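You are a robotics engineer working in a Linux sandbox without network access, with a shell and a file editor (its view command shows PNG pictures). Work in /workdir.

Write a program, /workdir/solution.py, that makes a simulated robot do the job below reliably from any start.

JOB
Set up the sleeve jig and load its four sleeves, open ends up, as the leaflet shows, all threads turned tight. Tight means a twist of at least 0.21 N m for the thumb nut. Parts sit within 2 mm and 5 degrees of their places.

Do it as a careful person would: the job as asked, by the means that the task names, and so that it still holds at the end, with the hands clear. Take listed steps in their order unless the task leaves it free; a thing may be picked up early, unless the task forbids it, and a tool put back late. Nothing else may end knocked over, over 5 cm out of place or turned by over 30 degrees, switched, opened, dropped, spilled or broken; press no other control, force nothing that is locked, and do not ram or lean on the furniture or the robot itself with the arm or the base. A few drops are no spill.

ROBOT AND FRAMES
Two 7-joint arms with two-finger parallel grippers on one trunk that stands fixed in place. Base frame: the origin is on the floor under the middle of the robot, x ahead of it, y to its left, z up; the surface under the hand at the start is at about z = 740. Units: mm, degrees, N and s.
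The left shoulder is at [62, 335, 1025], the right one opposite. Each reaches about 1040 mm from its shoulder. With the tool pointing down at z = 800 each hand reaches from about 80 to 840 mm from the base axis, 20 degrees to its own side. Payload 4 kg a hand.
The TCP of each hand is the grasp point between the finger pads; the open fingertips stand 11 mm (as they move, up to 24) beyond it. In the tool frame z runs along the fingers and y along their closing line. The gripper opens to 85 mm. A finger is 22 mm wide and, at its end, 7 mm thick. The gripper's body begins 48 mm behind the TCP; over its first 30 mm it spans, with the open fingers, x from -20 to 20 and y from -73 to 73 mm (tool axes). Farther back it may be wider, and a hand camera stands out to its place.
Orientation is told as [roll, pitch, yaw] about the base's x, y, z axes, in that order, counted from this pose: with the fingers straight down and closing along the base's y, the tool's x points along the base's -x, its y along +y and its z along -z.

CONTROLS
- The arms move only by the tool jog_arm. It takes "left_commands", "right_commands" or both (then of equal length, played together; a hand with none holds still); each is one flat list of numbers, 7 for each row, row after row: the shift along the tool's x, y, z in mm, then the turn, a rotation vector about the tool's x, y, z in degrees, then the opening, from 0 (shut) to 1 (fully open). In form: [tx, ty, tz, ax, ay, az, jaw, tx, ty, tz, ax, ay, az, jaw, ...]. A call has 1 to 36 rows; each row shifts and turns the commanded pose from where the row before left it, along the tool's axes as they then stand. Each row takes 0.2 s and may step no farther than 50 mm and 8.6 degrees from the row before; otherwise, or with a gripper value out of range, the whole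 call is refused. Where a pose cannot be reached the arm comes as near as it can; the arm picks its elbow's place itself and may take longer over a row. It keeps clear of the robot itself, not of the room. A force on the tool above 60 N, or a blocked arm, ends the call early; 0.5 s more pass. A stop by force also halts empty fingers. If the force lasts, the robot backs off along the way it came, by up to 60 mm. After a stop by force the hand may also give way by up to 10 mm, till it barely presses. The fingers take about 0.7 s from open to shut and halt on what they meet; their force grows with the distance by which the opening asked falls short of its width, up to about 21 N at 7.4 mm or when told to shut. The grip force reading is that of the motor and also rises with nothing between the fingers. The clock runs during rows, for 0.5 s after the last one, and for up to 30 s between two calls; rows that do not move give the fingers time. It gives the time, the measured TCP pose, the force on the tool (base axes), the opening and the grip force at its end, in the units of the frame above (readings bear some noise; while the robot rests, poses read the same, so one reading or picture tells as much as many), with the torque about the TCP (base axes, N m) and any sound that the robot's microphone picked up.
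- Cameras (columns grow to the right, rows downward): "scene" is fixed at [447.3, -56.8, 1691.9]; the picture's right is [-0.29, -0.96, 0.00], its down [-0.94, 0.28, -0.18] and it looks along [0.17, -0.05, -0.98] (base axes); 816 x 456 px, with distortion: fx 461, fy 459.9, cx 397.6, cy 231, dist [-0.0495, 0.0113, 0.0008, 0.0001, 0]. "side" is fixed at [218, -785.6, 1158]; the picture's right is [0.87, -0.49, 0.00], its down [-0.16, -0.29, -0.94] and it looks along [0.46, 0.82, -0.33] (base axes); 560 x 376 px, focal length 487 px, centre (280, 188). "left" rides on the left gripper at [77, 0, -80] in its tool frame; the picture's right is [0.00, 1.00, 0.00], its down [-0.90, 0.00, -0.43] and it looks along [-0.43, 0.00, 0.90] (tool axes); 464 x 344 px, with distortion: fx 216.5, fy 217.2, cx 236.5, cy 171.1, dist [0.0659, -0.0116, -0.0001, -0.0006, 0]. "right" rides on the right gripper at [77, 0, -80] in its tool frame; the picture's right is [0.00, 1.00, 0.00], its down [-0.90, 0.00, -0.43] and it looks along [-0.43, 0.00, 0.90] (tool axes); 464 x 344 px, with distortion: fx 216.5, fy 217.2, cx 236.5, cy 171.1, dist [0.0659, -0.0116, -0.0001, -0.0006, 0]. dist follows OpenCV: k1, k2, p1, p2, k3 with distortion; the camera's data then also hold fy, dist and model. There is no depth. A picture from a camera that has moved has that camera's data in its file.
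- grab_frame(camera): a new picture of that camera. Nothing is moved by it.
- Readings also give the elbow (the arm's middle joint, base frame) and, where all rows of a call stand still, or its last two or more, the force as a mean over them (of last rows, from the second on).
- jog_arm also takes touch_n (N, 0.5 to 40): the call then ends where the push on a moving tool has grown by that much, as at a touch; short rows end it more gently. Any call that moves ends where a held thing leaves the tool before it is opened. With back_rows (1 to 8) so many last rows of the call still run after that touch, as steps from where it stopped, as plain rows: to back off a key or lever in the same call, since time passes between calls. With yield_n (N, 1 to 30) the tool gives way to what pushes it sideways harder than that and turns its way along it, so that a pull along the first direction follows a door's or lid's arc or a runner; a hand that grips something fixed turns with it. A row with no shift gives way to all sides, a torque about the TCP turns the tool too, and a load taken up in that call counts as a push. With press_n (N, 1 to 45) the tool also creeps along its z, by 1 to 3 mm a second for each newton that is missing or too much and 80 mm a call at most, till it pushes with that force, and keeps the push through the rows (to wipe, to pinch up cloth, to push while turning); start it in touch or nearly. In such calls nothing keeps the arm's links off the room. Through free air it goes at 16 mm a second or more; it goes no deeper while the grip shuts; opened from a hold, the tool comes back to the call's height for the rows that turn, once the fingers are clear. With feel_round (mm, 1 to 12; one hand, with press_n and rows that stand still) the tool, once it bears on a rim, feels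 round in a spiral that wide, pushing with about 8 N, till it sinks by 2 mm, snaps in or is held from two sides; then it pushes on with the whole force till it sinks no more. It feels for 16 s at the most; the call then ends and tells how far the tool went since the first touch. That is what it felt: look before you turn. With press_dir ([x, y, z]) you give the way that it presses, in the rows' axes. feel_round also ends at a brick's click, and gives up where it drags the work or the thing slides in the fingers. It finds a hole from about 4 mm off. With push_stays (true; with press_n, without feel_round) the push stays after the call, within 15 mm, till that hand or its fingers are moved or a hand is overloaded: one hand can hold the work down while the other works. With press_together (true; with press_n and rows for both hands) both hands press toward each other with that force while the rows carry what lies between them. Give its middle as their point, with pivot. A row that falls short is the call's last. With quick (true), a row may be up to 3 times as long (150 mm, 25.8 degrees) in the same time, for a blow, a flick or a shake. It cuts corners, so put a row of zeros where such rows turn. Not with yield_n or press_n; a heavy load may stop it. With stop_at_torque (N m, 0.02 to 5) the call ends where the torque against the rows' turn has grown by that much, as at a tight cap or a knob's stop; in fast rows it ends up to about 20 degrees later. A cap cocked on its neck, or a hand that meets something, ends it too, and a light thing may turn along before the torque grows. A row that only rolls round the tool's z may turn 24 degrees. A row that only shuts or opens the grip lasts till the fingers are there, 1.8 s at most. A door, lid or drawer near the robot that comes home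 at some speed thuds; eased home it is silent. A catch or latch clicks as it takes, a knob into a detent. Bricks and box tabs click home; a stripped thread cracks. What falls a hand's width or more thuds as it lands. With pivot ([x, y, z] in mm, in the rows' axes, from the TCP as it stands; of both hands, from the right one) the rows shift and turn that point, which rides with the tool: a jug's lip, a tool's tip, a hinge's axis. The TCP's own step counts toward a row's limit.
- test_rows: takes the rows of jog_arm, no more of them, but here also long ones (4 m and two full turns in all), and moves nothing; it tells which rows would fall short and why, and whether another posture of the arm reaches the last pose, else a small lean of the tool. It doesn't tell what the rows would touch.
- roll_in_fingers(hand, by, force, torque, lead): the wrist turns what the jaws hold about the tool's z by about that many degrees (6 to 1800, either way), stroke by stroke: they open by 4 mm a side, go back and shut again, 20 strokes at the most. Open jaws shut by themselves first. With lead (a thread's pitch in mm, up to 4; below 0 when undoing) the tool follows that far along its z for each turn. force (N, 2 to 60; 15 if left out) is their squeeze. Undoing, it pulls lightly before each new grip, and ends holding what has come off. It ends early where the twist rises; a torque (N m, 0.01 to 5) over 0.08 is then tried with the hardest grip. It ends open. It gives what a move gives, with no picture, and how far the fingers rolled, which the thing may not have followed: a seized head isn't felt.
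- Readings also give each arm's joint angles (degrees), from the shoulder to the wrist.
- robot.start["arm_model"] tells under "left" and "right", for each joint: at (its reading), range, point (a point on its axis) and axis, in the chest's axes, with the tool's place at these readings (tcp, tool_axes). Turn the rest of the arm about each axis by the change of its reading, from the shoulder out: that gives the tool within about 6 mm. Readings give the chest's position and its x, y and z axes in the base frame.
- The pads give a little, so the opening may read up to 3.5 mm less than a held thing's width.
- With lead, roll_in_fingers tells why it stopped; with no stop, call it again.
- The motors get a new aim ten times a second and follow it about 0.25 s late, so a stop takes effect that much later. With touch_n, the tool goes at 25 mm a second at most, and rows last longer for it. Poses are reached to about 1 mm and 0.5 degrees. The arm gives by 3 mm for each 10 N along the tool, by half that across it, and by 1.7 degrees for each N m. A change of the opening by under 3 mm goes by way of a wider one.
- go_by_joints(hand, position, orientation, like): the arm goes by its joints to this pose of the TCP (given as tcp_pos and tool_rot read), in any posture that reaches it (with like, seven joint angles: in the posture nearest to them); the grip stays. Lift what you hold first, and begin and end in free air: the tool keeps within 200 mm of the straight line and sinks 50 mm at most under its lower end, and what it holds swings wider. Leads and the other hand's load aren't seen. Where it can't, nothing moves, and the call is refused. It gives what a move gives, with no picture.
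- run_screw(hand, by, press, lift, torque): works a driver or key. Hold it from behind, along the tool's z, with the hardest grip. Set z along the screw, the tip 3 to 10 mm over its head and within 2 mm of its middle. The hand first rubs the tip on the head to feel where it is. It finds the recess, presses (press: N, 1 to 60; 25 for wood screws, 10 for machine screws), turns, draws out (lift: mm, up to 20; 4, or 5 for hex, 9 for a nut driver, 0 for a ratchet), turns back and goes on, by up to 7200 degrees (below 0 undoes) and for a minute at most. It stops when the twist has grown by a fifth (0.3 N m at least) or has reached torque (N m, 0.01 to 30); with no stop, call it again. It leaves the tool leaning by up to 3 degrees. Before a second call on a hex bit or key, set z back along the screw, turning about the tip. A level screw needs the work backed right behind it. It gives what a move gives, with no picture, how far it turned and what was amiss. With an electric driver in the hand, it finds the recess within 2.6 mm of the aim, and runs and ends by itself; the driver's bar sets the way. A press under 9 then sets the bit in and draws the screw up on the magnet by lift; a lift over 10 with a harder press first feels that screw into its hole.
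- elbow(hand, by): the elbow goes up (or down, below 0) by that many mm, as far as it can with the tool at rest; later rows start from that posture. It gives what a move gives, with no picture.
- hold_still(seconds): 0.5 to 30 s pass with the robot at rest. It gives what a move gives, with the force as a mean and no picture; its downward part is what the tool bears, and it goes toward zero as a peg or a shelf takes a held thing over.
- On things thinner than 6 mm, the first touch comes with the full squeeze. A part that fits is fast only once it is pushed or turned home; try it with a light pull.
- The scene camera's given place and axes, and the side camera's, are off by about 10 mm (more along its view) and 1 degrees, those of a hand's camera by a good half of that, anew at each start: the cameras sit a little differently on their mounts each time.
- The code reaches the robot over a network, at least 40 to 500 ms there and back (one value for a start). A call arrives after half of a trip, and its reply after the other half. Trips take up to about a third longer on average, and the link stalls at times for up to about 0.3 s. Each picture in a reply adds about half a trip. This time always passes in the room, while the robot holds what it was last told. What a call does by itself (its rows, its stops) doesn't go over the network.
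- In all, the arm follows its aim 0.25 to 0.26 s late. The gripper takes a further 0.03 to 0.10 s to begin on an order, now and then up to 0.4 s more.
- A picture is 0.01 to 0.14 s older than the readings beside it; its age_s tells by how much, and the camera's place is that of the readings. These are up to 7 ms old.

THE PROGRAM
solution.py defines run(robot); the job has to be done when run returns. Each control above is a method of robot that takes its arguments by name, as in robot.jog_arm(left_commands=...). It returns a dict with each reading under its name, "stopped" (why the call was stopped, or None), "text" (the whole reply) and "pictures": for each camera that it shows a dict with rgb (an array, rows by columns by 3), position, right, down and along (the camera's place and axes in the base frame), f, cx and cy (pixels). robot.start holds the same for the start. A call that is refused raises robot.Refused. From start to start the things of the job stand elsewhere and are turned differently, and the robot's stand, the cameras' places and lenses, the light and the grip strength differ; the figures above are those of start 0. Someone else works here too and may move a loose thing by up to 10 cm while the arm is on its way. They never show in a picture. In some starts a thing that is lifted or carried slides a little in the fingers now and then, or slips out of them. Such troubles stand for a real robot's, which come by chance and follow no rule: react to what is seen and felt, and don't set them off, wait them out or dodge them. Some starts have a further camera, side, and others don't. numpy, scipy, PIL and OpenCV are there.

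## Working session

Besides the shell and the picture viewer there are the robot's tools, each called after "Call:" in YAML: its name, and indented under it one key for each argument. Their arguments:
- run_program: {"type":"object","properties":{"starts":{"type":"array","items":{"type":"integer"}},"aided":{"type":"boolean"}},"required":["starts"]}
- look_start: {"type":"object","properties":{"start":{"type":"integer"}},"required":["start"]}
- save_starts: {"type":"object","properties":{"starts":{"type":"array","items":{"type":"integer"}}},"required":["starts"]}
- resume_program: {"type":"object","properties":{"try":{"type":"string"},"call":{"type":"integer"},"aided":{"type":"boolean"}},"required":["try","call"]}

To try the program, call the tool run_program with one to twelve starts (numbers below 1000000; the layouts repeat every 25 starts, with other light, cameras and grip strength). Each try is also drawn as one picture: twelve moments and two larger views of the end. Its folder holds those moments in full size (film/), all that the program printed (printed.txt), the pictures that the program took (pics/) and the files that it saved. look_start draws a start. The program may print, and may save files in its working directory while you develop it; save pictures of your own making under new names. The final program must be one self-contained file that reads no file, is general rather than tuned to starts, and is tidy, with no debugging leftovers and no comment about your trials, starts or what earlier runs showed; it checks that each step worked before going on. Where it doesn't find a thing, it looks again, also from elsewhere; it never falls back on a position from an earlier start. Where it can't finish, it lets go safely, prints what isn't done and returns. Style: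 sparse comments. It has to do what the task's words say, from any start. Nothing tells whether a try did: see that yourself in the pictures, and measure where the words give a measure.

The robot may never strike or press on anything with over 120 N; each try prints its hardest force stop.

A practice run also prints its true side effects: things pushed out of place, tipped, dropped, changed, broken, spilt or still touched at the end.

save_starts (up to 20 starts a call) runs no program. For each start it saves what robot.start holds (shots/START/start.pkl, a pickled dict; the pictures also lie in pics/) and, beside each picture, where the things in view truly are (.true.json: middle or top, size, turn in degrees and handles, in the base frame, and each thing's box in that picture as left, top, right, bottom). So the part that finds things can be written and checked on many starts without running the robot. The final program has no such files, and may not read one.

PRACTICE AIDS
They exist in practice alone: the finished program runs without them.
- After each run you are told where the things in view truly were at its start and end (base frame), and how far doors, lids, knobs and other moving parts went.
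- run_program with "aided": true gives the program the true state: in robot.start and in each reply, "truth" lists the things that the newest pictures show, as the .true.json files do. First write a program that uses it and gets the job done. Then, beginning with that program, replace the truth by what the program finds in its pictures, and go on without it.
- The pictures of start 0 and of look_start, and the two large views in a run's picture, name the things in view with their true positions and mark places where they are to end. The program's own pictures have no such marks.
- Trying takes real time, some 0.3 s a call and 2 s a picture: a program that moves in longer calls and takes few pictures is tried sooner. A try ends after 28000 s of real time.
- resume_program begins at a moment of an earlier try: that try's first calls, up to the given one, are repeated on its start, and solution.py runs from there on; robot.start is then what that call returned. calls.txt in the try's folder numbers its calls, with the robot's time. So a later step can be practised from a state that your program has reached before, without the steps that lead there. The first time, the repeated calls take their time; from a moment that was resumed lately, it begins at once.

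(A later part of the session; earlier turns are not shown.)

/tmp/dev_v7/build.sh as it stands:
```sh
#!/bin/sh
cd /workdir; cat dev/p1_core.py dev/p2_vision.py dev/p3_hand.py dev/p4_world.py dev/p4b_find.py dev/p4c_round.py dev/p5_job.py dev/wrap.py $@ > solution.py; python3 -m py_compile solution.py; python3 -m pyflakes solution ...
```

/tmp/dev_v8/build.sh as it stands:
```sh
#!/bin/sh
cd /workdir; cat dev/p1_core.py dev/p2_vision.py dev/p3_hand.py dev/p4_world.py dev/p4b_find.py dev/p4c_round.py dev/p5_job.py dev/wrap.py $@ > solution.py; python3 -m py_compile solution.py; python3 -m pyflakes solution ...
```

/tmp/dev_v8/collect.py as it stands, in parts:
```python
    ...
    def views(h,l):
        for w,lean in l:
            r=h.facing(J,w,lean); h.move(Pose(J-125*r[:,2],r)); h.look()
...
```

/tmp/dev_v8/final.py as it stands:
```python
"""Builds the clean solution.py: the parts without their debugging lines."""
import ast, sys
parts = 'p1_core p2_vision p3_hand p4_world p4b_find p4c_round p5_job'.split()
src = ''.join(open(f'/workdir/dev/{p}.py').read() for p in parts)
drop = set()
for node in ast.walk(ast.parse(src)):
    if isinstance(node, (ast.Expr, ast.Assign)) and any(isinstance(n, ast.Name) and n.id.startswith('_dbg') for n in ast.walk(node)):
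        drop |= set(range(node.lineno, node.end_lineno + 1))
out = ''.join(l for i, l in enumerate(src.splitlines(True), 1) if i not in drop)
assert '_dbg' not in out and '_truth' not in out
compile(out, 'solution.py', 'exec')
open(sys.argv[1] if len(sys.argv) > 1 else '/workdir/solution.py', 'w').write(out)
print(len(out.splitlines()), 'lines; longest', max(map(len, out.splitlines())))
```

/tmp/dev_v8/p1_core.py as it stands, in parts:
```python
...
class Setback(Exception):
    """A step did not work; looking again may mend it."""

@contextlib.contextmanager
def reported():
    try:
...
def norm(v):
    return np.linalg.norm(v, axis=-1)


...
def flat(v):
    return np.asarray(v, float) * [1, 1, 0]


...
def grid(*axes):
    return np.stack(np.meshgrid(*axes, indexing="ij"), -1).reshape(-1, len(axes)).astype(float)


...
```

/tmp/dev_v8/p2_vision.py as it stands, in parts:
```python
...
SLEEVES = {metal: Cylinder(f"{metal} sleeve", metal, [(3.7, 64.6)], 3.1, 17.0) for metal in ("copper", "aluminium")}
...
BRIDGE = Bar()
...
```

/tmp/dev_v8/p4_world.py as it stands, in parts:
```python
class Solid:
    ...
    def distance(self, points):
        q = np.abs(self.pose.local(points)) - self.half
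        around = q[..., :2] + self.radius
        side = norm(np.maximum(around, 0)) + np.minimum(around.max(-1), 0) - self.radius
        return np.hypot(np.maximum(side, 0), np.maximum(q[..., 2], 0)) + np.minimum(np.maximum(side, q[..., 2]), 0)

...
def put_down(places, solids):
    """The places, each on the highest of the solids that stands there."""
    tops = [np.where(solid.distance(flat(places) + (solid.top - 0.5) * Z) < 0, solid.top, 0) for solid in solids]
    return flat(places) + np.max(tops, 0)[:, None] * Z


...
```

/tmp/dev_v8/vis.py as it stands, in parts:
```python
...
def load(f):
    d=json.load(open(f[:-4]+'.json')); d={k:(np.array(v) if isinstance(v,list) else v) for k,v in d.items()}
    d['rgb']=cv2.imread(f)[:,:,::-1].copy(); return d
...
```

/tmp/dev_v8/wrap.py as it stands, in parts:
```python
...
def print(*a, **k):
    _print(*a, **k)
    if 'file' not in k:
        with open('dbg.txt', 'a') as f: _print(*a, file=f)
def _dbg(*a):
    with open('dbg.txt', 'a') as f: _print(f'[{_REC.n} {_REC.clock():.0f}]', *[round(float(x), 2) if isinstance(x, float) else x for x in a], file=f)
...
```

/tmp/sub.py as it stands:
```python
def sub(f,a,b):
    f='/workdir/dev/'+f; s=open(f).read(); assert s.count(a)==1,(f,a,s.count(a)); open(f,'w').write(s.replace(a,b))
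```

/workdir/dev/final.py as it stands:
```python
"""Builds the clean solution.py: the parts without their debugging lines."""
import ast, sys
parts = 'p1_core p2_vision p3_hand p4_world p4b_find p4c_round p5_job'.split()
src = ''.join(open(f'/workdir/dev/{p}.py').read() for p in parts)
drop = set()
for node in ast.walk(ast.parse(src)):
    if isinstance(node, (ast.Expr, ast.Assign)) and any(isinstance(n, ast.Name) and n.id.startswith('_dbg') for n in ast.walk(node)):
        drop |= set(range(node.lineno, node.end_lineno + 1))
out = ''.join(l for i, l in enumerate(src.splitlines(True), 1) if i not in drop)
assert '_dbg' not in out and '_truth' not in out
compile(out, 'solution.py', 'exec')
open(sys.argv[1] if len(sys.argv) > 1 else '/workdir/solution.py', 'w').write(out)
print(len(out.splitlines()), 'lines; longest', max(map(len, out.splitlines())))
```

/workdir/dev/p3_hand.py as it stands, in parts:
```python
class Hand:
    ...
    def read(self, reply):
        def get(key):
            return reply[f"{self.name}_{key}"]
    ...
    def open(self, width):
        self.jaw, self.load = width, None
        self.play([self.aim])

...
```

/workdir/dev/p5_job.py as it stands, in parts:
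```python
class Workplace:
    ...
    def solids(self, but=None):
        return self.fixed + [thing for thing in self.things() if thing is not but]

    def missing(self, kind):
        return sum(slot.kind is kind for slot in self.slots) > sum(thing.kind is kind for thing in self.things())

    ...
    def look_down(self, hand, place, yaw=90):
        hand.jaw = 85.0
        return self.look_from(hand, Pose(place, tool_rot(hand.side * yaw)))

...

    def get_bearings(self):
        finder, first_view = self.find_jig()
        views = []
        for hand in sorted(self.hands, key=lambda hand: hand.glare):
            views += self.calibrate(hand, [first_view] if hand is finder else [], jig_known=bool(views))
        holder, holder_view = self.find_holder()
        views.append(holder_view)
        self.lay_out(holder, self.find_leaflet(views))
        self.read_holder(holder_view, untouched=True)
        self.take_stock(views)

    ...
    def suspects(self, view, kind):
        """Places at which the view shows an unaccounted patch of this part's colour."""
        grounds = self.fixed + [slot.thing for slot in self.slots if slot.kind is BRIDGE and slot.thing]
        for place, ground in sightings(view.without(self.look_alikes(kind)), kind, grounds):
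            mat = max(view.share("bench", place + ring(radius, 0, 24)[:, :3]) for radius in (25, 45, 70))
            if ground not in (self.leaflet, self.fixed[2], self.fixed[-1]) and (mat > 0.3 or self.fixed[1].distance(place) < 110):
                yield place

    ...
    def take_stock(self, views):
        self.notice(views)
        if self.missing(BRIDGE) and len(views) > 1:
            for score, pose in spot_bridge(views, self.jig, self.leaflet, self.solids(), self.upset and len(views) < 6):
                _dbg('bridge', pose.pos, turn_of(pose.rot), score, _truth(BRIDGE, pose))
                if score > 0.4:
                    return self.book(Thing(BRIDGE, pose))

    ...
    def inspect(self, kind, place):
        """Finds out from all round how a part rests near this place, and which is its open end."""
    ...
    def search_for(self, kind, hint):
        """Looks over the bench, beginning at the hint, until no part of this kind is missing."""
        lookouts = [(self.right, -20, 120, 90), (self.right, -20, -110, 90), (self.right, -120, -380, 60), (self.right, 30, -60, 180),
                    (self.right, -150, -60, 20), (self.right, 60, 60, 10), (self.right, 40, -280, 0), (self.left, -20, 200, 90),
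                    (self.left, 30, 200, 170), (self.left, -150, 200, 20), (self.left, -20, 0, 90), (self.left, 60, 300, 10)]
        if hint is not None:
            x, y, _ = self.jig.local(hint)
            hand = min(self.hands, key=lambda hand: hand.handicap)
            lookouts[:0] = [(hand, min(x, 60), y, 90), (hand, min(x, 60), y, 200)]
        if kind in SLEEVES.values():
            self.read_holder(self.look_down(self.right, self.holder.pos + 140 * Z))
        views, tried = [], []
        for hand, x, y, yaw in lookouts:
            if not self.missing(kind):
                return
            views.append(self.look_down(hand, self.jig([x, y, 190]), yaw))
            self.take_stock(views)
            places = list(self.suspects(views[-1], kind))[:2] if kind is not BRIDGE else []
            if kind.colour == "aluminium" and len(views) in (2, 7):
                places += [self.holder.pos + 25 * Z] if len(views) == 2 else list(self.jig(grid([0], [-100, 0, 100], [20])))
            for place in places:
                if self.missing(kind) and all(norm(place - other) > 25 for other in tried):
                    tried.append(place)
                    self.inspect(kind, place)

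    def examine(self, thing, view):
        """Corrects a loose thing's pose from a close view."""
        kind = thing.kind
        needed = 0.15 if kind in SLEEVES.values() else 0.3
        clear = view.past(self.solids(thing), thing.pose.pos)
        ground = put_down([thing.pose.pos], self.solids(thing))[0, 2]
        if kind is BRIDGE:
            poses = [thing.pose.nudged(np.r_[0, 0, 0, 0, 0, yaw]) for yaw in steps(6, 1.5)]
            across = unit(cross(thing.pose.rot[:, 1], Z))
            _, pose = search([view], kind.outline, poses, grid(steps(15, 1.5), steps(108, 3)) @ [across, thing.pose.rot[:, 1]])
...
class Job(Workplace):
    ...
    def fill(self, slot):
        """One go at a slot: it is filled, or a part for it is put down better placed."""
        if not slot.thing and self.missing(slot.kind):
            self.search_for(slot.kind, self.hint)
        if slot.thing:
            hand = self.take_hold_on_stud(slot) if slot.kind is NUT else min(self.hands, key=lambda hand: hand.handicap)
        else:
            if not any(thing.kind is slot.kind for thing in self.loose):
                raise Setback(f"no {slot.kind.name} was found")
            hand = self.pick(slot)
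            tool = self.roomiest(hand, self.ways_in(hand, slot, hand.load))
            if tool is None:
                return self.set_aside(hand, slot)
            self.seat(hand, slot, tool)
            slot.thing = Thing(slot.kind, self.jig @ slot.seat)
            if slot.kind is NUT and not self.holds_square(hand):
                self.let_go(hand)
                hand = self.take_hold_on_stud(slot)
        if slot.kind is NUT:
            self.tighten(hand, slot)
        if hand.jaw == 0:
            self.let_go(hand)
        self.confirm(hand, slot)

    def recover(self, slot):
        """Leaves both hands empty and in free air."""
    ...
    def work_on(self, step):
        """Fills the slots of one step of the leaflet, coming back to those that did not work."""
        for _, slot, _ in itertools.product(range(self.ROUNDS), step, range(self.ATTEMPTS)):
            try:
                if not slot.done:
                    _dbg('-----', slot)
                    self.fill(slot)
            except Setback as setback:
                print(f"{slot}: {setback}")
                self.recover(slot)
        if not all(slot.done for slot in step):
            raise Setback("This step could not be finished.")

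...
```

```bash
cd /workdir; cat > /tmp/e2.py <<'E'
exec(open('/tmp/sub.py').read())
sub('p1_core.py','''@contextlib.contextmanager
def reported():''','''class NotFound(Setback):
    """A search of the whole bench showed nothing."""


@contextlib.contextmanager
def reported():''')
sub('p5_job.py','''    def get_bearings(self):
        finder, first_view''','''    def get_bearings(self):
        for _ in range(3):
            with reported():
                return self.survey()
        raise Setback("The workplace could not be made out.")

    def survey(self):
        finder, first_view''')
sub('p5_job.py','''        views, tried = [], []
        for hand, x, y, yaw in lookouts:
            if not self.missing(kind):
                return
            views.append(self.look_down(hand, self.jig([x, y, 190]), yaw))
            self.take_stock(views)
            places = list(self.suspects(views[-1], kind))[:2] if kind is not BRIDGE else []
            if kind.colour == "aluminium" and len(views) in (2, 7):
                places += [self.holder.pos + 25 * Z] if len(views) == 2 else list(self.jig(grid([0], [-100, 0, 100], [20])))
            for place in places:
                if self.missing(kind) and all(norm(place - other) > 25 for other in tried):
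                    tried.append(place)
                    self.inspect(kind, place)
''','''        views, tried = [], []
        for count, (hand, x, y, yaw) in enumerate(lookouts, 1):
            if not self.missing(kind):
                return
            with reported():
                views.append(self.look_down(hand, self.jig([x, y, 190]), yaw))
                self.take_stock(views)
                for place in [*self.suspects(views[-1], kind)][:2] + self.hideouts(kind, hint, count) if kind is not BRIDGE else ():
                    if self.missing(kind) and all(norm(place - other) > 25 for other in tried):
                        tried.append(place)
                        self.inspect(kind, place)

    def hideouts(self, kind, hint, count):
        """The places where a part does not stand out by its colour that are due for a close look after so many views."""
        places = []
        if count == 2 and hint is not None and self.fixed[1].distance(flat(hint) + self.bench * Z) < 0.1:
            places.append(put_down([hint], self.solids())[0] + kind.radius * Z)
        if count == 2 and kind.colour == "aluminium":
            places.append(self.holder.pos + 25 * Z)
        if count == 7 and kind in SLEEVES.values():
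            places.extend(self.jig(grid([0], [-100, 0, 100], [20])))
        return places
''')
sub('p5_job.py','''raise Setback(f"no {slot.kind.name} was found")''','''raise NotFound(f"no {slot.kind.name} was found")''')
sub('p5_job.py','''        for _, slot, _ in itertools.product(range(self.ROUNDS), step, range(self.ATTEMPTS)):
            try:
                if not slot.done:
                    _dbg('-----', slot)
                    self.fill(slot)
            except Setback as setback:
                print(f"{slot}: {setback}")
                self.recover(slot)
''','''        for _, slot in itertools.product(range(self.ROUNDS), step):
            for _ in range(self.ATTEMPTS):
                try:
                    if not slot.done:
                        _dbg('-----', slot)
                        self.fill(slot)
                except Setback as setback:
                    print(f"{slot}: {setback}")
                    self.recover(slot)
                    if isinstance(setback, NotFound):
                        break
''')
E
python3 /tmp/e2.py; sh dev/build.sh; df -h /workdir | tail -1; ls runs | head -3; ls runs | wc -l
```

```text
/dev/vda        252G  3.0G   79G   4% /
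003_start8
004_start0
005_start0
100
```

Call:
run_program:
  starts: [3005,3006,3012,3013,3014,3015,3016,3017,3018,3019,3020,3021]
  aided: true

```text
start 3005: the program ran to its end; ended at 708 s after 256 calls; force stops 0; side effects: none; picture: runs/028_start3005/film.png
truly, at the start (base frame, mm): blue nest middle [522.0, -7.0, 753.0], turned 126.0 degrees; aluminium sleeve middle [593.0, -465.0, 778.0], turned 90.0 degrees; red nest middle [473.0, -88.0, 753.0], turned 47.0 degrees; copper sleeve middle [593.0, -425.0, 778.0], turned 90.0 degrees; blue nest middle [741.0, -39.0, 753.0], turned -60.0 degrees; aluminium sleeve middle [637.0, -425.0, 778.0], turned 90.0 degrees; red nest middle [503.0, -160.0, 753.0], turned -32.0 degrees; copper sleeve middle [637.0, -465.0, 778.0], turned 90.0 degrees; guide bridge middle [740.0, -220.0, 759.0], turned -90.0 degrees; thumb nut middle [672.0, 129.0, 748.0], turned -106.0 degrees; thumb nut middle [573.0, -3.0, 748.0], turned -68.0 degrees
truly, at the end (base frame, mm): blue nest middle [605.0, -146.0, 786.0], turned 109.0 degrees; aluminium sleeve middle [605.0, -249.0, 813.0], turned 120.0 degrees; red nest middle [605.0, -190.0, 786.0], turned 32.0 degrees; copper sleeve middle [605.0, -190.0, 813.0], turned 120.0 degrees; blue nest middle [605.0, -249.0, 786.0], turned -75.0 degrees; aluminium sleeve middle [605.0, -146.0, 813.0], turned 120.0 degrees; red nest middle [605.0, -294.0, 786.0], turned -47.0 degrees; copper sleeve middle [605.0, -294.0, 813.0], turned 105.0 degrees; guide bridge middle [605.0, -220.0, 814.0], turned -90.0 degrees; thumb nut middle [605.0, -92.0, 827.0], turned -157.0 degrees; thumb nut middle [605.0, -348.0, 827.0], turned 136.0 degrees; gripper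 body middle [598.0, -615.0, 769.0], turned -90.0 degrees
The jig is set up and loaded.
real time 828 cpu 26

start 3006: the program ran to its end; ended at 909 s after 307 calls; force stops 0; side effects: none; picture: runs/028_start3006/film.png
truly, at the start (base frame, mm): blue nest middle [743.0, -84.0, 753.0], turned 142.0 degrees; aluminium sleeve middle [643.0, -315.0, 778.0], turned 90.0 degrees; red nest middle [758.0, 116.0, 753.0], turned 32.0 degrees; copper sleeve middle [643.0, -275.0, 778.0], turned 90.0 degrees; blue nest middle [469.0, -93.0, 753.0], turned -169.0 degrees; aluminium sleeve middle [687.0, -275.0, 778.0], turned 90.0 degrees; red nest middle [524.0, 126.0, 753.0], turned -148.0 degrees; copper sleeve middle [687.0, -315.0, 778.0], turned 90.0 degrees; guide bridge middle [790.0, -70.0, 759.0], turned -90.0 degrees; thumb nut middle [451.0, 83.0, 748.0], turned -100.0 degrees; thumb nut middle [518.0, 182.0, 748.0], turned -119.0 degrees; centring bush middle [595.0, -610.0, 749.0], turned 90.0 degrees; centring bush middle [650.0, -610.0, 749.0], turned 90.0 degrees; gripper body middle [648.0, -545.0, 769.0], turned -90.0 degrees; tool plate middle [655.0, -760.0, 753.0], turned -90.0 degrees; gripper body middle [648.0, -465.0, 769.0], turned -90.0 degrees
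truly, at the end (base frame, mm): blue nest middle [655.0, -100.0, 786.0], turned 142.0 degrees; aluminium sleeve middle [655.0, -100.0, 813.0], turned 105.0 degrees; red nest middle [655.0, -144.0, 786.0], turned 30.0 degrees; copper sleeve middle [654.0, -40.0, 813.0], turned 104.0 degrees; blue nest middle [655.0, 4.0, 786.0], turned -169.0 degrees; aluminium sleeve middle [655.0, 4.0, 813.0], turned 15.0 degrees; red nest middle [655.0, -40.0, 786.0], turned -164.0 degrees; copper sleeve middle [655.0, -143.0, 813.0], turned 105.0 degrees; guide bridge middle [655.0, -69.0, 814.0], turned -90.0 degrees; thumb nut middle [655.0, -198.0, 827.0], turned 103.0 degrees; thumb nut middle [655.0, 58.0, 827.0], turned -170.0 degrees; centring bush middle [595.0, -610.0, 749.0], turned 90.0 degrees; gripper body middle [648.0, -465.0, 769.0], turned -90.0 degrees; gripper body middle [648.0, -545.0, 769.0], turned -90.0 degrees; centring bush middle [650.0, -610.0, 749.0], turned 90.0 degrees
red nest 74 mm right of the middle: the red nest is not as it was seen
The jig is set up and loaded.
real time 1062 cpu 35

start 3012: the program ran to its end; ended at 733 s after 246 calls; force stops 0; side effects: none; picture: runs/028_start3012/film.png
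truly, at the start (base frame, mm): blue nest middle [512.0, -167.0, 753.0], turned -13.0 degrees; aluminium sleeve middle [593.0, -365.0, 778.0], turned 90.0 degrees; red nest middle [720.0, 138.0, 753.0], turned 25.0 degrees; copper sleeve middle [593.0, -325.0, 778.0], turned 90.0 degrees; blue nest middle [701.0, 207.0, 753.0], turned -156.0 degrees; aluminium sleeve middle [637.0, -325.0, 778.0], turned 90.0 degrees; red nest middle [433.0, -107.0, 753.0], turned -121.0 degrees; copper sleeve middle [637.0, -365.0, 778.0], turned 90.0 degrees; guide bridge middle [736.0, -136.0, 759.0], turned -86.0 degrees; thumb nut middle [395.0, -8.0, 748.0], turned -110.0 degrees; thumb nut middle [456.0, 229.0, 748.0], turned 85.0 degrees
truly, at the end (base frame, mm): blue nest middle [605.0, -150.0, 786.0], turned -57.0 degrees; aluminium sleeve middle [605.0, -149.0, 814.0], turned 105.0 degrees; red nest middle [605.0, -90.0, 786.0], turned 25.0 degrees; copper sleeve middle [605.0, -90.0, 813.0], turned 120.0 degrees; blue nest middle [605.0, -46.0, 786.0], turned 175.0 degrees; aluminium sleeve middle [605.0, -46.0, 813.0], turned 120.0 degrees; red nest middle [605.0, -194.0, 786.0], turned -136.0 degrees; copper sleeve middle [605.0, -194.0, 813.0], turned 105.0 degrees; guide bridge middle [604.0, -120.0, 814.0], turned -90.0 degrees; thumb nut middle [605.0, -248.0, 827.0], turned -158.0 degrees; thumb nut middle [605.0, 8.0, 827.0], turned -42.0 degrees; gripper body middle [598.0, -515.0, 769.0], turned -90.0 degrees; centring bush middle [545.0, -660.0, 749.0], turned 90.0 degrees; gripper body middle [598.0, -595.0, 769.0], turned -90.0 degrees; centring bush middle [600.0, -660.0, 749.0], turned 90.0 degrees
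The jig is set up and loaded.
real time 856 cpu 25

start 3013: the program ran to its end; ended at 722 s after 264 calls; force stops 0; side effects: none; picture: runs/028_start3013/film.png
truly, at the start (base frame, mm): blue nest middle [686.0, -191.0, 753.0], turned 12.0 degrees; aluminium sleeve middle [593.0, -465.0, 778.0], turned 90.0 degrees; red nest middle [694.0, -22.0, 753.0], turned 166.0 degrees; copper sleeve middle [593.0, -425.0, 778.0], turned 90.0 degrees; blue nest middle [540.0, -5.0, 753.0], turned -97.0 degrees; aluminium sleeve middle [637.0, -425.0, 778.0], turned 90.0 degrees; red nest middle [577.0, 61.0, 753.0], turned -55.0 degrees; copper sleeve middle [637.0, -465.0, 778.0], turned 90.0 degrees; guide bridge middle [740.0, -220.0, 759.0], turned -90.0 degrees; thumb nut middle [718.0, 81.0, 748.0], turned 87.0 degrees; thumb nut middle [441.0, -90.0, 748.0], turned -127.0 degrees
truly, at the end (base frame, mm): blue nest middle [605.0, -250.0, 786.0], turned 12.0 degrees; aluminium sleeve middle [605.0, -250.0, 813.0], turned 120.0 degrees; red nest middle [605.0, -293.0, 786.0], turned 150.0 degrees; copper sleeve middle [605.0, -190.0, 813.0], turned 120.0 degrees; blue nest middle [605.0, -145.0, 786.0], turned -112.0 degrees; aluminium sleeve middle [605.0, -145.0, 813.0], turned 120.0 degrees; red nest middle [605.0, -190.0, 786.0], turned -86.0 degrees; copper sleeve middle [605.0, -293.0, 814.0], turned 105.0 degrees; guide bridge middle [606.0, -220.0, 814.0], turned -90.0 degrees; thumb nut middle [605.0, -92.0, 827.0], turned 36.0 degrees; thumb nut middle [605.0, -348.0, 827.0], turned 96.0 degrees; gripper body middle [598.0, -615.0, 769.0], turned -90.0 degrees
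red nest 30 mm left of the middle: the fingers missed the red nest
The jig is set up and loaded.
real time 908 cpu 27

start 3014: the program ran to its end; ended at 870 s after 281 calls; force stops 0; side effects: none; picture: runs/028_start3014/film.png
truly, at the start (base frame, mm): blue nest middle [480.0, 13.0, 753.0], turned 104.0 degrees; aluminium sleeve middle [643.0, -265.0, 778.0], turned 90.0 degrees; red nest middle [547.0, 125.0, 753.0], turned 80.0 degrees; copper sleeve middle [643.0, -225.0, 778.0], turned 90.0 degrees; blue nest middle [759.0, 193.0, 753.0], turned 118.0 degrees; aluminium sleeve middle [687.0, -225.0, 778.0], turned 90.0 degrees; red nest middle [732.0, 313.0, 753.0], turned -52.0 degrees; copper sleeve middle [687.0, -265.0, 778.0], turned 90.0 degrees; guide bridge middle [773.0, 0.0, 759.0], turned -93.0 degrees; thumb nut middle [643.0, 282.0, 748.0], turned 84.0 degrees; thumb nut middle [701.0, 201.0, 748.0], turned 21.0 degrees; gripper body middle [648.0, -415.0, 769.0], turned -90.0 degrees; leaflet middle [929.0, -59.0, 873.0], turned -93.0 degrees
truly, at the end (base frame, mm): blue nest middle [655.0, -50.0, 786.0], turned 103.0 degrees; aluminium sleeve middle [655.0, -51.0, 813.0], turned 105.0 degrees; red nest middle [655.0, -94.0, 786.0], turned 155.0 degrees; copper sleeve middle [655.0, 10.0, 813.0], turned 15.0 degrees; blue nest middle [655.0, 54.0, 786.0], turned 104.0 degrees; aluminium sleeve middle [655.0, 54.0, 813.0], turned 120.0 degrees; red nest middle [655.0, 10.0, 786.0], turned -82.0 degrees; copper sleeve middle [655.0, -95.0, 813.0], turned 105.0 degrees; guide bridge middle [655.0, -20.0, 814.0], turned -90.0 degrees; thumb nut middle [655.0, 108.0, 827.0], turned -24.0 degrees; thumb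 nut middle [655.0, -148.0, 827.0], turned -172.0 degrees; centring bush middle [595.0, -560.0, 749.0], turned 90.0 degrees; gripper body middle [648.0, -415.0, 769.0], turned -90.0 degrees; gripper body middle [648.0, -495.0, 769.0], turned -90.0 degrees; centring bush middle [650.0, -560.0, 749.0], turned 90.0 degrees
thumb nut 128 mm right of the middle: the fingers missed the thumb nut
The jig is set up and loaded.
real time 996 cpu 29

start 3015: the program ran to its end; ended at 711 s after 241 calls; force stops 0; side effects: none; picture: runs/028_start3015/film.png
truly, at the start (base frame, mm): blue nest middle [514.0, -119.0, 753.0], turned -69.0 degrees; aluminium sleeve middle [593.0, -315.0, 778.0], turned 90.0 degrees; red nest middle [706.0, 122.0, 753.0], turned -51.0 degrees; copper sleeve middle [593.0, -275.0, 778.0], turned 90.0 degrees; blue nest middle [685.0, -128.0, 753.0], turned -122.0 degrees; aluminium sleeve middle [637.0, -275.0, 778.0], turned 90.0 degrees; red nest middle [465.0, 107.0, 753.0], turned 79.0 degrees; copper sleeve middle [637.0, -315.0, 778.0], turned 90.0 degrees; guide bridge middle [739.0, -53.0, 759.0], turned -90.0 degrees; thumb nut middle [468.0, -6.0, 748.0], turned 127.0 degrees; thumb nut middle [659.0, 128.0, 748.0], turned -91.0 degrees; gripper body middle [598.0, -465.0, 769.0], turned -90.0 degrees; leaflet middle [916.0, -86.0, 873.0], turned -90.0 degrees
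truly, at the end (base frame, mm): blue nest middle [605.0, 4.0, 786.0], turned -70.0 degrees; aluminium sleeve middle [605.0, -100.0, 813.0], turned 105.0 degrees; red nest middle [605.0, -144.0, 786.0], turned -67.0 degrees; copper sleeve middle [605.0, -40.0, 813.0], turned 131.0 degrees; blue nest middle [605.0, -100.0, 786.0], turned -122.0 degrees; aluminium sleeve middle [605.0, 5.0, 813.0], turned 120.0 degrees; red nest middle [605.0, -40.0, 786.0], turned 49.0 degrees; copper sleeve middle [606.0, -144.0, 814.0], turned 105.0 degrees; guide bridge middle [605.0, -69.0, 814.0], turned -90.0 degrees; thumb nut middle [605.0, -198.0, 827.0], turned -29.0 degrees; thumb nut middle [605.0, 58.0, 827.0], turned -142.0 degrees; gripper body middle [598.0, -465.0, 769.0], turned -90.0 degrees; centring bush middle [545.0, -610.0, 749.0], turned 90.0 degrees; gripper body middle [598.0, -545.0, 769.0], turned -90.0 degrees; centring bush middle [600.0, -610.0, 749.0], turned 90.0 degrees
The jig is set up and loaded.
real time 841 cpu 27

start 3016: the program ran to its end; ended at 783 s after 254 calls; force stops 0; side effects: none; picture: runs/028_start3016/film.png
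truly, at the start (base frame, mm): blue nest middle [741.0, 143.0, 753.0], turned 116.0 degrees; aluminium sleeve middle [643.0, -315.0, 778.0], turned 90.0 degrees; red nest middle [559.0, -51.0, 753.0], turned 93.0 degrees; copper sleeve middle [643.0, -275.0, 778.0], turned 90.0 degrees; blue nest middle [664.0, 168.0, 753.0], turned 129.0 degrees; aluminium sleeve middle [687.0, -275.0, 778.0], turned 90.0 degrees; red nest middle [482.0, 61.0, 753.0], turned -105.0 degrees; copper sleeve middle [687.0, -315.0, 778.0], turned 90.0 degrees; guide bridge middle [797.0, -69.0, 759.0], turned -82.0 degrees; thumb nut middle [468.0, 128.0, 748.0], turned -65.0 degrees; thumb nut middle [499.0, -29.0, 748.0], turned 101.0 degrees
truly, at the end (base frame, mm): blue nest middle [655.0, -100.0, 786.0], turned 102.0 degrees; aluminium sleeve middle [655.0, -100.0, 814.0], turned 105.0 degrees; red nest middle [655.0, -144.0, 786.0], turned 78.0 degrees; copper sleeve middle [656.0, -39.0, 813.0], turned 105.0 degrees; blue nest middle [655.0, 4.0, 786.0], turned 114.0 degrees; aluminium sleeve middle [655.0, 4.0, 813.0], turned 120.0 degrees; red nest middle [655.0, -39.0, 786.0], turned -31.0 degrees; copper sleeve middle [655.0, -144.0, 813.0], turned 105.0 degrees; guide bridge middle [655.0, -69.0, 814.0], turned -90.0 degrees; thumb nut middle [655.0, 58.0, 827.0], turned 83.0 degrees; thumb nut middle [655.0, -198.0, 827.0], turned -51.0 degrees; centring bush middle [595.0, -610.0, 749.0], turned 90.0 degrees; gripper body middle [648.0, -465.0, 769.0], turned -90.0 degrees; gripper body middle [648.0, -545.0, 769.0], turned -90.0 degrees; centring bush middle [650.0, -610.0, 749.0], turned 90.0 degrees
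The jig is set up and loaded.
real time 897 cpu 34

start 3017: the program ran to its end; ended at 845 s after 270 calls; force stops 0; side effects: none; picture: runs/028_start3017/film.png
truly, at the start (base frame, mm): blue nest middle [534.0, 20.0, 753.0], turned -23.0 degrees; aluminium sleeve middle [593.0, -415.0, 778.0], turned 90.0 degrees; red nest middle [490.0, -29.0, 753.0], turned 17.0 degrees; copper sleeve middle [593.0, -375.0, 778.0], turned 90.0 degrees; blue nest middle [473.0, 92.0, 753.0], turned 92.0 degrees; aluminium sleeve middle [637.0, -375.0, 778.0], turned 90.0 degrees; red nest middle [675.0, 51.0, 753.0], turned 125.0 degrees; copper sleeve middle [637.0, -415.0, 778.0], turned 90.0 degrees; guide bridge middle [770.0, -155.0, 759.0], turned -91.0 degrees; thumb nut middle [693.0, 115.0, 748.0], turned 159.0 degrees; thumb nut middle [459.0, -138.0, 748.0], turned 23.0 degrees
truly, at the end (base frame, mm): blue nest middle [605.0, -200.0, 786.0], turned -53.0 degrees; aluminium sleeve middle [606.0, -200.0, 813.0], turned 105.0 degrees; red nest middle [605.0, -244.0, 786.0], turned -13.0 degrees; copper sleeve middle [605.0, -140.0, 813.0], turned 120.0 degrees; blue nest middle [605.0, -96.0, 786.0], turned 78.0 degrees; aluminium sleeve middle [605.0, -96.0, 813.0], turned 120.0 degrees; red nest middle [605.0, -140.0, 786.0], turned 110.0 degrees; copper sleeve middle [604.0, -244.0, 813.0], turned 105.0 degrees; guide bridge middle [605.0, -169.0, 814.0], turned -90.0 degrees; thumb nut middle [605.0, -42.0, 827.0], turned 106.0 degrees; thumb nut middle [605.0, -298.0, 827.0], turned -72.0 degrees; gripper body middle [598.0, -565.0, 769.0], turned -90.0 degrees; gripper body middle [598.0, -645.0, 769.0], turned -90.0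 degrees; centring bush middle [545.0, -710.0, 749.0], turned 90.0 degrees
thumb nut 128 mm right of the middle: the fingers missed the thumb nut
The jig is set up and loaded.
real time 938 cpu 32

start 3018: the program ran to its end; ended at 918 s after 350 calls; force stops 0; side effects: none; picture: runs/028_start3018/film.png
truly, at the start (base frame, mm): blue nest middle [474.0, -176.0, 753.0], turned -22.0 degrees; aluminium sleeve middle [593.0, -415.0, 778.0], turned 90.0 degrees; red nest middle [716.0, 124.0, 753.0], turned 113.0 degrees; copper sleeve middle [593.0, -375.0, 778.0], turned 90.0 degrees; blue nest middle [680.0, 233.0, 753.0], turned -107.0 degrees; aluminium sleeve middle [637.0, -375.0, 778.0], turned 90.0 degrees; red nest middle [884.0, 5.0, 753.0], turned -178.0 degrees; copper sleeve middle [637.0, -415.0, 778.0], turned 90.0 degrees; guide bridge middle [697.0, -155.0, 752.0], turned -90.0 degrees; thumb nut middle [402.0, 35.0, 748.0], turned -115.0 degrees; thumb nut middle [499.0, 116.0, 748.0], turned -58.0 degrees
truly, at the end (base frame, mm): blue nest middle [605.0, -95.0, 786.0], turned -6.0 degrees; aluminium sleeve middle [606.0, -199.0, 813.0], turned 106.0 degrees; red nest middle [605.0, -140.0, 786.0], turned 83.0 degrees; copper sleeve middle [605.0, -140.0, 813.0], turned 120.0 degrees; blue nest middle [605.0, -200.0, 786.0], turned 146.0 degrees; aluminium sleeve middle [605.0, -95.0, 813.0], turned 120.0 degrees; red nest middle [605.0, -244.0, 786.0], turned 91.0 degrees; copper sleeve middle [606.0, -244.0, 813.0], turned 105.0 degrees; guide bridge middle [606.0, -170.0, 814.0], turned -90.0 degrees; thumb nut middle [605.0, -298.0, 827.0], turned -179.0 degrees; thumb nut middle [605.0, -42.0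, 827.0], turned 178.0 degrees; gripper body middle [598.0, -565.0, 769.0], turned -90.0 degrees; gripper body middle [598.0, -645.0, 769.0], turned -90.0 degrees; centring bush middle [545.0, -710.0, 749.0], turned 90.0 degrees
blue nest 74 mm left of the middle: the blue nest slipped out of the fingers
blue nest 74 mm left of the middle: the blue nest slipped out of the fingers
The jig is set up and loaded.
real time 1058 cpu 46

start 3019: the program ran to its end; ended at 726 s after 261 calls; force stops 0; side effects: none; picture: runs/028_start3019/film.png
truly, at the start (base frame, mm): blue nest middle [630.0, 37.0, 753.0], turned 146.0 degrees; aluminium sleeve middle [643.0, -415.0, 778.0], turned 90.0 degrees; red nest middle [706.0, 31.0, 753.0], turned -167.0 degrees; copper sleeve middle [643.0, -375.0, 778.0], turned 90.0 degrees; blue nest middle [546.0, -93.0, 753.0], turned 56.0 degrees; aluminium sleeve middle [687.0, -375.0, 778.0], turned 90.0 degrees; red nest middle [724.0, -175.0, 753.0], turned -112.0 degrees; copper sleeve middle [687.0, -415.0, 778.0], turned 90.0 degrees; guide bridge middle [776.0, -187.0, 759.0], turned -90.0 degrees; thumb nut middle [783.0, 36.0, 748.0], turned 167.0 degrees; thumb nut middle [752.0, 100.0, 748.0], turned 1.0 degrees
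truly, at the end (base frame, mm): blue nest middle [655.0, -96.0, 786.0], turned 127.0 degrees; aluminium sleeve middle [655.0, -201.0, 813.0], turned 105.0 degrees; red nest middle [655.0, -140.0, 786.0], turned 180.0 degrees; copper sleeve middle [656.0, -140.0, 813.0], turned 105.0 degrees; blue nest middle [655.0, -200.0, 786.0], turned 40.0 degrees; aluminium sleeve middle [655.0, -95.0, 813.0], turned 120.0 degrees; red nest middle [655.0, -244.0, 786.0], turned -120.0 degrees; copper sleeve middle [656.0, -244.0, 813.0], turned 105.0 degrees; guide bridge middle [655.0, -171.0, 814.0], turned -90.0 degrees; thumb nut middle [655.0, -298.0, 827.0], turned 114.0 degrees; thumb nut middle [655.0, -42.0, 827.0], turned -53.0 degrees; gripper body middle [648.0, -565.0, 769.0], turned -90.0 degrees
blue nest 74 mm left of the middle: the fingers missed the blue nest
The jig is set up and loaded.
real time 864 cpu 31

start 3020: the program ran to its end; ended at 740 s after 249 calls; force stops 0; side effects: none; picture: runs/028_start3020/film.png
truly, at the start (base frame, mm): blue nest middle [718.0, 145.0, 753.0], turned -33.0 degrees; aluminium sleeve middle [593.0, -415.0, 778.0], turned 90.0 degrees; red nest middle [476.0, -22.0, 753.0], turned 143.0 degrees; copper sleeve middle [593.0, -375.0, 778.0], turned 90.0 degrees; blue nest middle [484.0, 65.0, 753.0], turned -22.0 degrees; aluminium sleeve middle [637.0, -375.0, 778.0], turned 90.0 degrees; red nest middle [453.0, -89.0, 753.0], turned -125.0 degrees; copper sleeve middle [637.0, -415.0, 778.0], turned 90.0 degrees; guide bridge middle [761.0, -185.0, 759.0], turned -89.0 degrees; thumb nut middle [500.0, -140.0, 748.0], turned 80.0 degrees; thumb nut middle [662.0, 149.0, 748.0],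 turned 145.0 degrees
truly, at the end (base frame, mm): blue nest middle [605.0, -96.0, 786.0], turned -47.0 degrees; aluminium sleeve middle [604.0, -200.0, 813.0], turned 105.0 degrees; red nest middle [605.0, -140.0, 786.0], turned -157.0 degrees; copper sleeve middle [605.0, -141.0, 813.0], turned 120.0 degrees; blue nest middle [605.0, -200.0, 786.0], turned -53.0 degrees; aluminium sleeve middle [605.0, -96.0, 813.0], turned 120.0 degrees; red nest middle [605.0, -243.0, 786.0], turned -140.0 degrees; copper sleeve middle [606.0, -243.0, 813.0], turned 105.0 degrees; guide bridge middle [605.0, -170.0, 814.0], turned -90.0 degrees; thumb nut middle [605.0, -298.0, 827.0], turned -57.0 degrees; thumb nut middle [605.0, -42.0, 827.0], turned 75.0 degrees; gripper body middle [598.0, -565.0, 769.0], turned -90.0 degrees; gripper body middle [598.0, -645.0, 769.0], turned -90.0 degrees; centring bush middle [545.0, -710.0, 749.0], turned 90.0 degrees
The jig is set up and loaded.
real time 898 cpu 25

start 3021: the program ran to its end; ended at 740 s after 251 calls; force stops 0; side effects: none; picture: runs/028_start3021/film.png
truly, at the start (base frame, mm): blue nest middle [438.0, 188.0, 753.0], turned 68.0 degrees; aluminium sleeve middle [543.0, -415.0, 778.0], turned 90.0 degrees; red nest middle [433.0, -211.0, 753.0], turned -172.0 degrees; copper sleeve middle [543.0, -375.0, 778.0], turned 90.0 degrees; blue nest middle [743.0, -138.0, 753.0], turned 131.0 degrees; aluminium sleeve middle [587.0, -375.0, 778.0], turned 90.0 degrees; red nest middle [589.0, 92.0, 753.0], turned -143.0 degrees; copper sleeve middle [587.0, -415.0, 778.0], turned 90.0 degrees; guide bridge middle [690.0, -170.0, 759.0], turned -90.0 degrees; thumb nut middle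 [638.0, -122.0, 748.0], turned 152.0 degrees; thumb nut middle [745.0, -222.0, 748.0], turned 65.0 degrees; gripper body middle [548.0, -565.0, 769.0], turned -90.0 degrees
truly, at the end (base frame, mm): blue nest middle [555.0, -96.0, 786.0], turned 45.0 degrees; aluminium sleeve middle [555.0, -200.0, 813.0], turned 120.0 degrees; red nest middle [555.0, -244.0, 786.0], turned -172.0 degrees; copper sleeve middle [556.0, -140.0, 813.0], turned 120.0 degrees; blue nest middle [555.0, -200.0, 786.0], turned 131.0 degrees; aluminium sleeve middle [555.0, -96.0, 813.0], turned 120.0 degrees; red nest middle [555.0, -140.0, 786.0], turned -157.0 degrees; copper sleeve middle [555.0, -244.0, 813.0], turned 105.0 degrees; guide bridge middle [555.0, -170.0, 814.0], turned -90.0 degrees; thumb nut middle [555.0, -42.0, 827.0], turned -23.0 degrees; thumb nut middle [555.0, -298.0, 827.0], turned -104.0 degrees; gripper body middle [548.0, -565.0, 769.0], turned -90.0 degrees; gripper body middle [548.0, -645.0, 769.0], turned -90.0 degrees; centring bush middle [495.0, -710.0, 749.0], turned 90.0 degrees; centring bush middle [550.0, -710.0, 749.0], turned 90.0 degrees
blue nest 74 mm left of the middle: the fingers missed the blue nest
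The jig is set up and loaded.
real time 851 cpu 28
```

```bash
cd /workdir; ls runs/028_start3018 | head -20; ls runs/028_start3018/film | head -20; grep -c . runs/028_start3018/dbg.txt; grep -n "tight" runs/028_*/dbg.txt | awk '{print $NF}' | tr -d ']' | sort -n | sed -n '1p;$p'
```

```text
calls.log
calls.txt
dbg.txt
film
film.png
log.pkl
pics
printed.txt
solution.py
00_0s.png
01_32s.png
02_73s.png
03_99s.png
04_133s.png
05_174s.png
06_234s.png
07_294s.png
08_365s.png
09_497s.png
10_762s.png
11_918s.png
152
-29.
2.
```

View /workdir/runs/028_start3018/film.png

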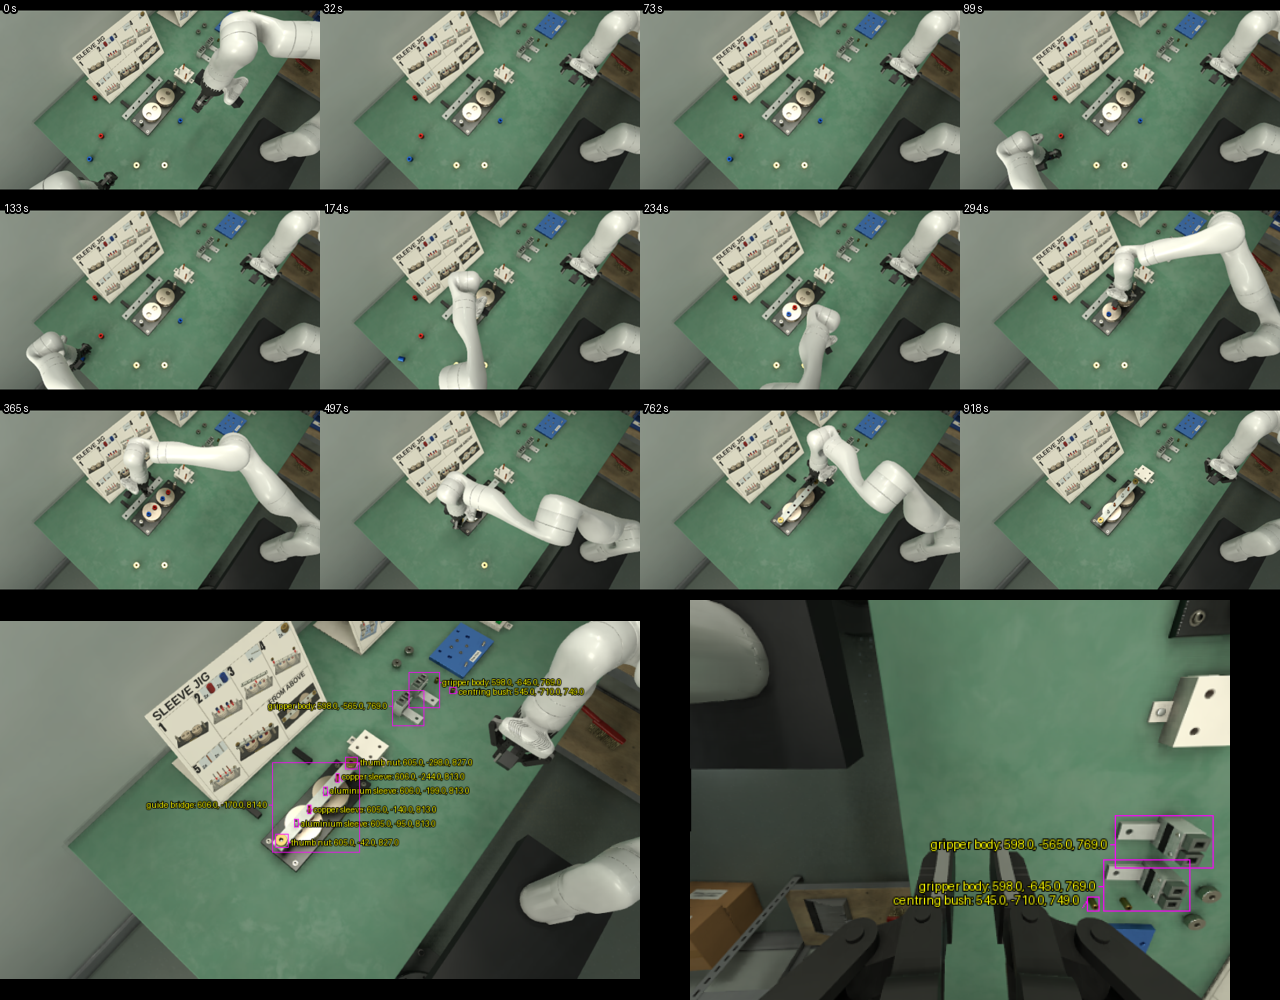

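```bash
cd /workdir; grep "tight" runs/028_*/dbg.txt | cut -c10-; 
```

```text
start3005/dbg.txt:[147 396] tight [605.2 -91.6 843.6] [  3.   6. -13.]
start3005/dbg.txt:[180 591] tight [ 605.1 -347.5  844.1] [ -5.  -5. -13.]
start3006/dbg.txt:[185 526] tight [654.8  58.1 843.1] [ -5.  -5. -12.]
start3006/dbg.txt:[218 735] tight [ 655.  -198.   843.9] [  2.   0. -17.]
start3012/dbg.txt:[143 415] tight [604.6   8.1 843.5] [  2.   3. -15.]
start3012/dbg.txt:[174 607] tight [ 605.1 -248.   843.8] [  6.  -7. -27.]
start3013/dbg.txt:[157 412] tight [605.2 -91.9 844. ] [ -6. -12. -25.]
start3013/dbg.txt:[188 604] tight [ 605.  -347.1  844.1] [  1.  -2. -17.]
start3014/dbg.txt:[141 414] tight [655.1 107.6 846.6] [4. 1. 1.]
start3014/dbg.txt:[202 729] tight [ 654.4 -147.6  843. ] [  5.  -1. -14.]
start3015/dbg.txt:[138 389] tight [605.   58.4 843.7] [ 13.  20. -17.]
start3015/dbg.txt:[167 587] tight [ 604.4 -197.9  843.9] [  0.  -1. -20.]
start3016/dbg.txt:[146 438] tight [655.2  58.1 847.1] [ 2. -9. -6.]
start3016/dbg.txt:[175 636] tight [ 654.7 -198.   843.9] [-22.   5.   2.]
start3017/dbg.txt:[143 455] tight [604.9 -42.1 844. ] [ 10.  32. -11.]
start3017/dbg.txt:[184 673] tight [ 605.3 -297.6  843.8] [ -1.   7. -13.]
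start3018/dbg.txt:[242 603] tight [604.8 -42.2 844.3] [  1.  -2. -15.]
start3018/dbg.txt:[272 792] tight [ 605.  -297.6  843.8] [  6.  20. -12.]
start3019/dbg.txt:[153 404] tight [655.  -42.2 844.2] [-16.  -1. -25.]
start3019/dbg.txt:[196 620] tight [ 654.7 -298.   844. ] [-12.  15. -29.]
start3020/dbg.txt:[144 417] tight [605.3 -41.3 844.4] [  4.   3. -26.]
start3020/dbg.txt:[174 613] tight [ 604.8 -297.9  844.1] [ 2. 23. -1.]
start3021/dbg.txt:[155 432] tight [554.4 -41.8 844.3] [-18.  15. -13.]
start3021/dbg.txt:[182 623] tight [ 555.4 -297.8  843.9] [  5.  -1. -15.]
```

```bash
cd /workdir; python3 - <<'E'
import pickle
for run,n in (('028_start3014',141),('028_start3016',175),('028_start3020',174),('028_start3012',174)):
    log=pickle.load(open(f'runs/{run}/log.pkl','rb'))
    print(run)
    for i in range(n-7,n+1):
        name,k,r=log[i]
        h=k.get('hand') or ('left' if 'left_commands' in k else 'right')
        ex={a:b for a,b in r.items() if not a.startswith(('left_','right_','chest')) and a not in('text','pictures','truth','clock','taken') and b is not None}
        if name=='roll_in_fingers' or 'stop_at_torque' in k: print(' ',i,name,r[h+'_tcp_pos'],r[h+'_tool_rot'],r[h+'_ft_torque'],str(ex)[:420])
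E
```

```text
028_start3014
  134 roll_in_fingers [655.1, 107.8, 847.1] [0.7, -0.2, -17.0] [0.04, -0.02, 0.0] {'fingers rolled': 770.0, 'strokes': 5}
  137 jog_arm [654.8, 107.7, 846.7] [0.6, 0.2, 34.0] [0.04, -0.02, 0.0] {"left joints allow a turn about the tool's z of": [70.0, -320.0]}
  138 roll_in_fingers [655.4, 108.4, 846.5] [0.5, 0.2, 48.5] [0.02, -0.04, 0.02] {'stopped': 'the twist at the wrist rose to the torque asked for', 'fingers rolled': 192.0, 'strokes': 3}
  141 jog_arm [655.1, 107.6, 846.6] [0.5, 0.2, 78.0] [0.04, 0.01, 0.01] {'stopped': 'stopped in row 2 (left hand): the torque grew by the amount asked; the commanded pose is now the measured one', "left joints allow a turn about the tool's z of": [120.0, -280.0], 'stopped in row 2 (left hand)': 'the torque grew by the amount asked; the commanded pose is now the measured one'}
028_start3016
  168 roll_in_fingers [654.5, -197.5, 844.2] [-0.9, -1.5, 5.0] [0.03, -0.03, 0.0] {'fingers rolled': 780.0, 'strokes': 5}
  171 jog_arm [655.3, -197.3, 844.5] [0.1, -2.0, 63.6] [0.06, -0.04, 0.0] {"right joints allow a turn about the tool's z of": [70.0, -330.0]}
  172 roll_in_fingers [654.8, -197.8, 844.0] [-1.2, 0.9, 173.3] [0.04, 0.03, -0.02] {'stopped': 'the twist at the wrist rose to the torque asked for', 'fingers rolled': 63.0, 'strokes': 3}
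  175 jog_arm [654.7, -198.0, 843.9] [-1.0, 0.7, 172.0] [-0.22, 0.05, 0.02] {'stopped': 'stopped in row 3 (right hand): the torque grew by the amount asked; the commanded pose is now the measured one', "right joints allow a turn about the tool's z of": [180.0, -220.0], 'stopped in row 3 (right hand)': 'the torque grew by the amount asked; the commanded pose is now the measured one'}
028_start3020
  167 roll_in_fingers [605.5, -298.0, 844.7] [0.6, 0.6, -12.6] [-0.02, 0.01, 0.0] {'fingers rolled': 780.0, 'strokes': 5}
  170 jog_arm [605.4, -297.6, 844.2] [0.0, 0.8, 47.0] [-0.01, -0.04, 0.07] {"right joints allow a turn about the tool's z of": [80.0, -350.0]}
  171 roll_in_fingers [605.1, -298.0, 843.8] [0.1, 1.0, 48.5] [-0.02, -0.02, 0.01] {'stopped': 'the twist at the wrist rose to the torque asked for', 'fingers rolled': 41.0, 'strokes': 2}
  174 jog_arm [604.8, -297.9, 844.1] [0.0, 0.9, 77.6] [0.02, 0.23, -0.01] {'stopped': 'stopped in row 9 (right hand): the torque grew by the amount asked; the commanded pose is now the measured one', "right joints allow a turn about the tool's z of": [110.0, -320.0], 'stopped in row 9 (right hand)': 'the torque grew by the amount asked; the commanded pose is now the measured one'}
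028_start3012
  167 roll_in_fingers [604.9, -247.4, 844.2] [-0.6, -1.5, -4.9] [0.05, 0.0, 0.0] {'fingers rolled': 780.0, 'strokes': 5}
  170 jog_arm [605.6, -247.2, 844.3] [0.3, -1.9, 52.8] [-0.01, 0.0, 0.03] {"right joints allow a turn about the tool's z of": [80.0, -350.0]}
  171 roll_in_fingers [605.1, -247.4, 844.1] [-0.4, -1.6, 67.4] [-0.01, -0.01, 0.0] {'stopped': 'the twist at the wrist rose to the torque asked for', 'fingers rolled': 31.0, 'strokes': 2}
  174 jog_arm [605.1, -248.0, 843.8] [0.0, -1.5, 96.8] [0.06, -0.07, -0.27] {'stopped': 'stopped in row 3 (right hand): the torque grew by the amount asked; the commanded pose is now the measured one', "right joints allow a turn about the tool's z of": [120.0, -300.0], 'stopped in row 3 (right hand)': 'the torque grew by the amount asked; the commanded pose is now the measured one'}
```

```bash
cd /workdir; cp -r dev /tmp/dev_v9; python3 dev/final.py; grep -n "truth\|_dbg\|open(\|pickle" solution.py; cp solution.py /tmp/solution_029.py
```

```text
1864 lines; longest 139
733:    def open(self, width):
1626:        hand.open(min(hand.opening + 9, 85))
1832:                    hand.open(hand.jaw or min(hand.opening + 8, 85))
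```

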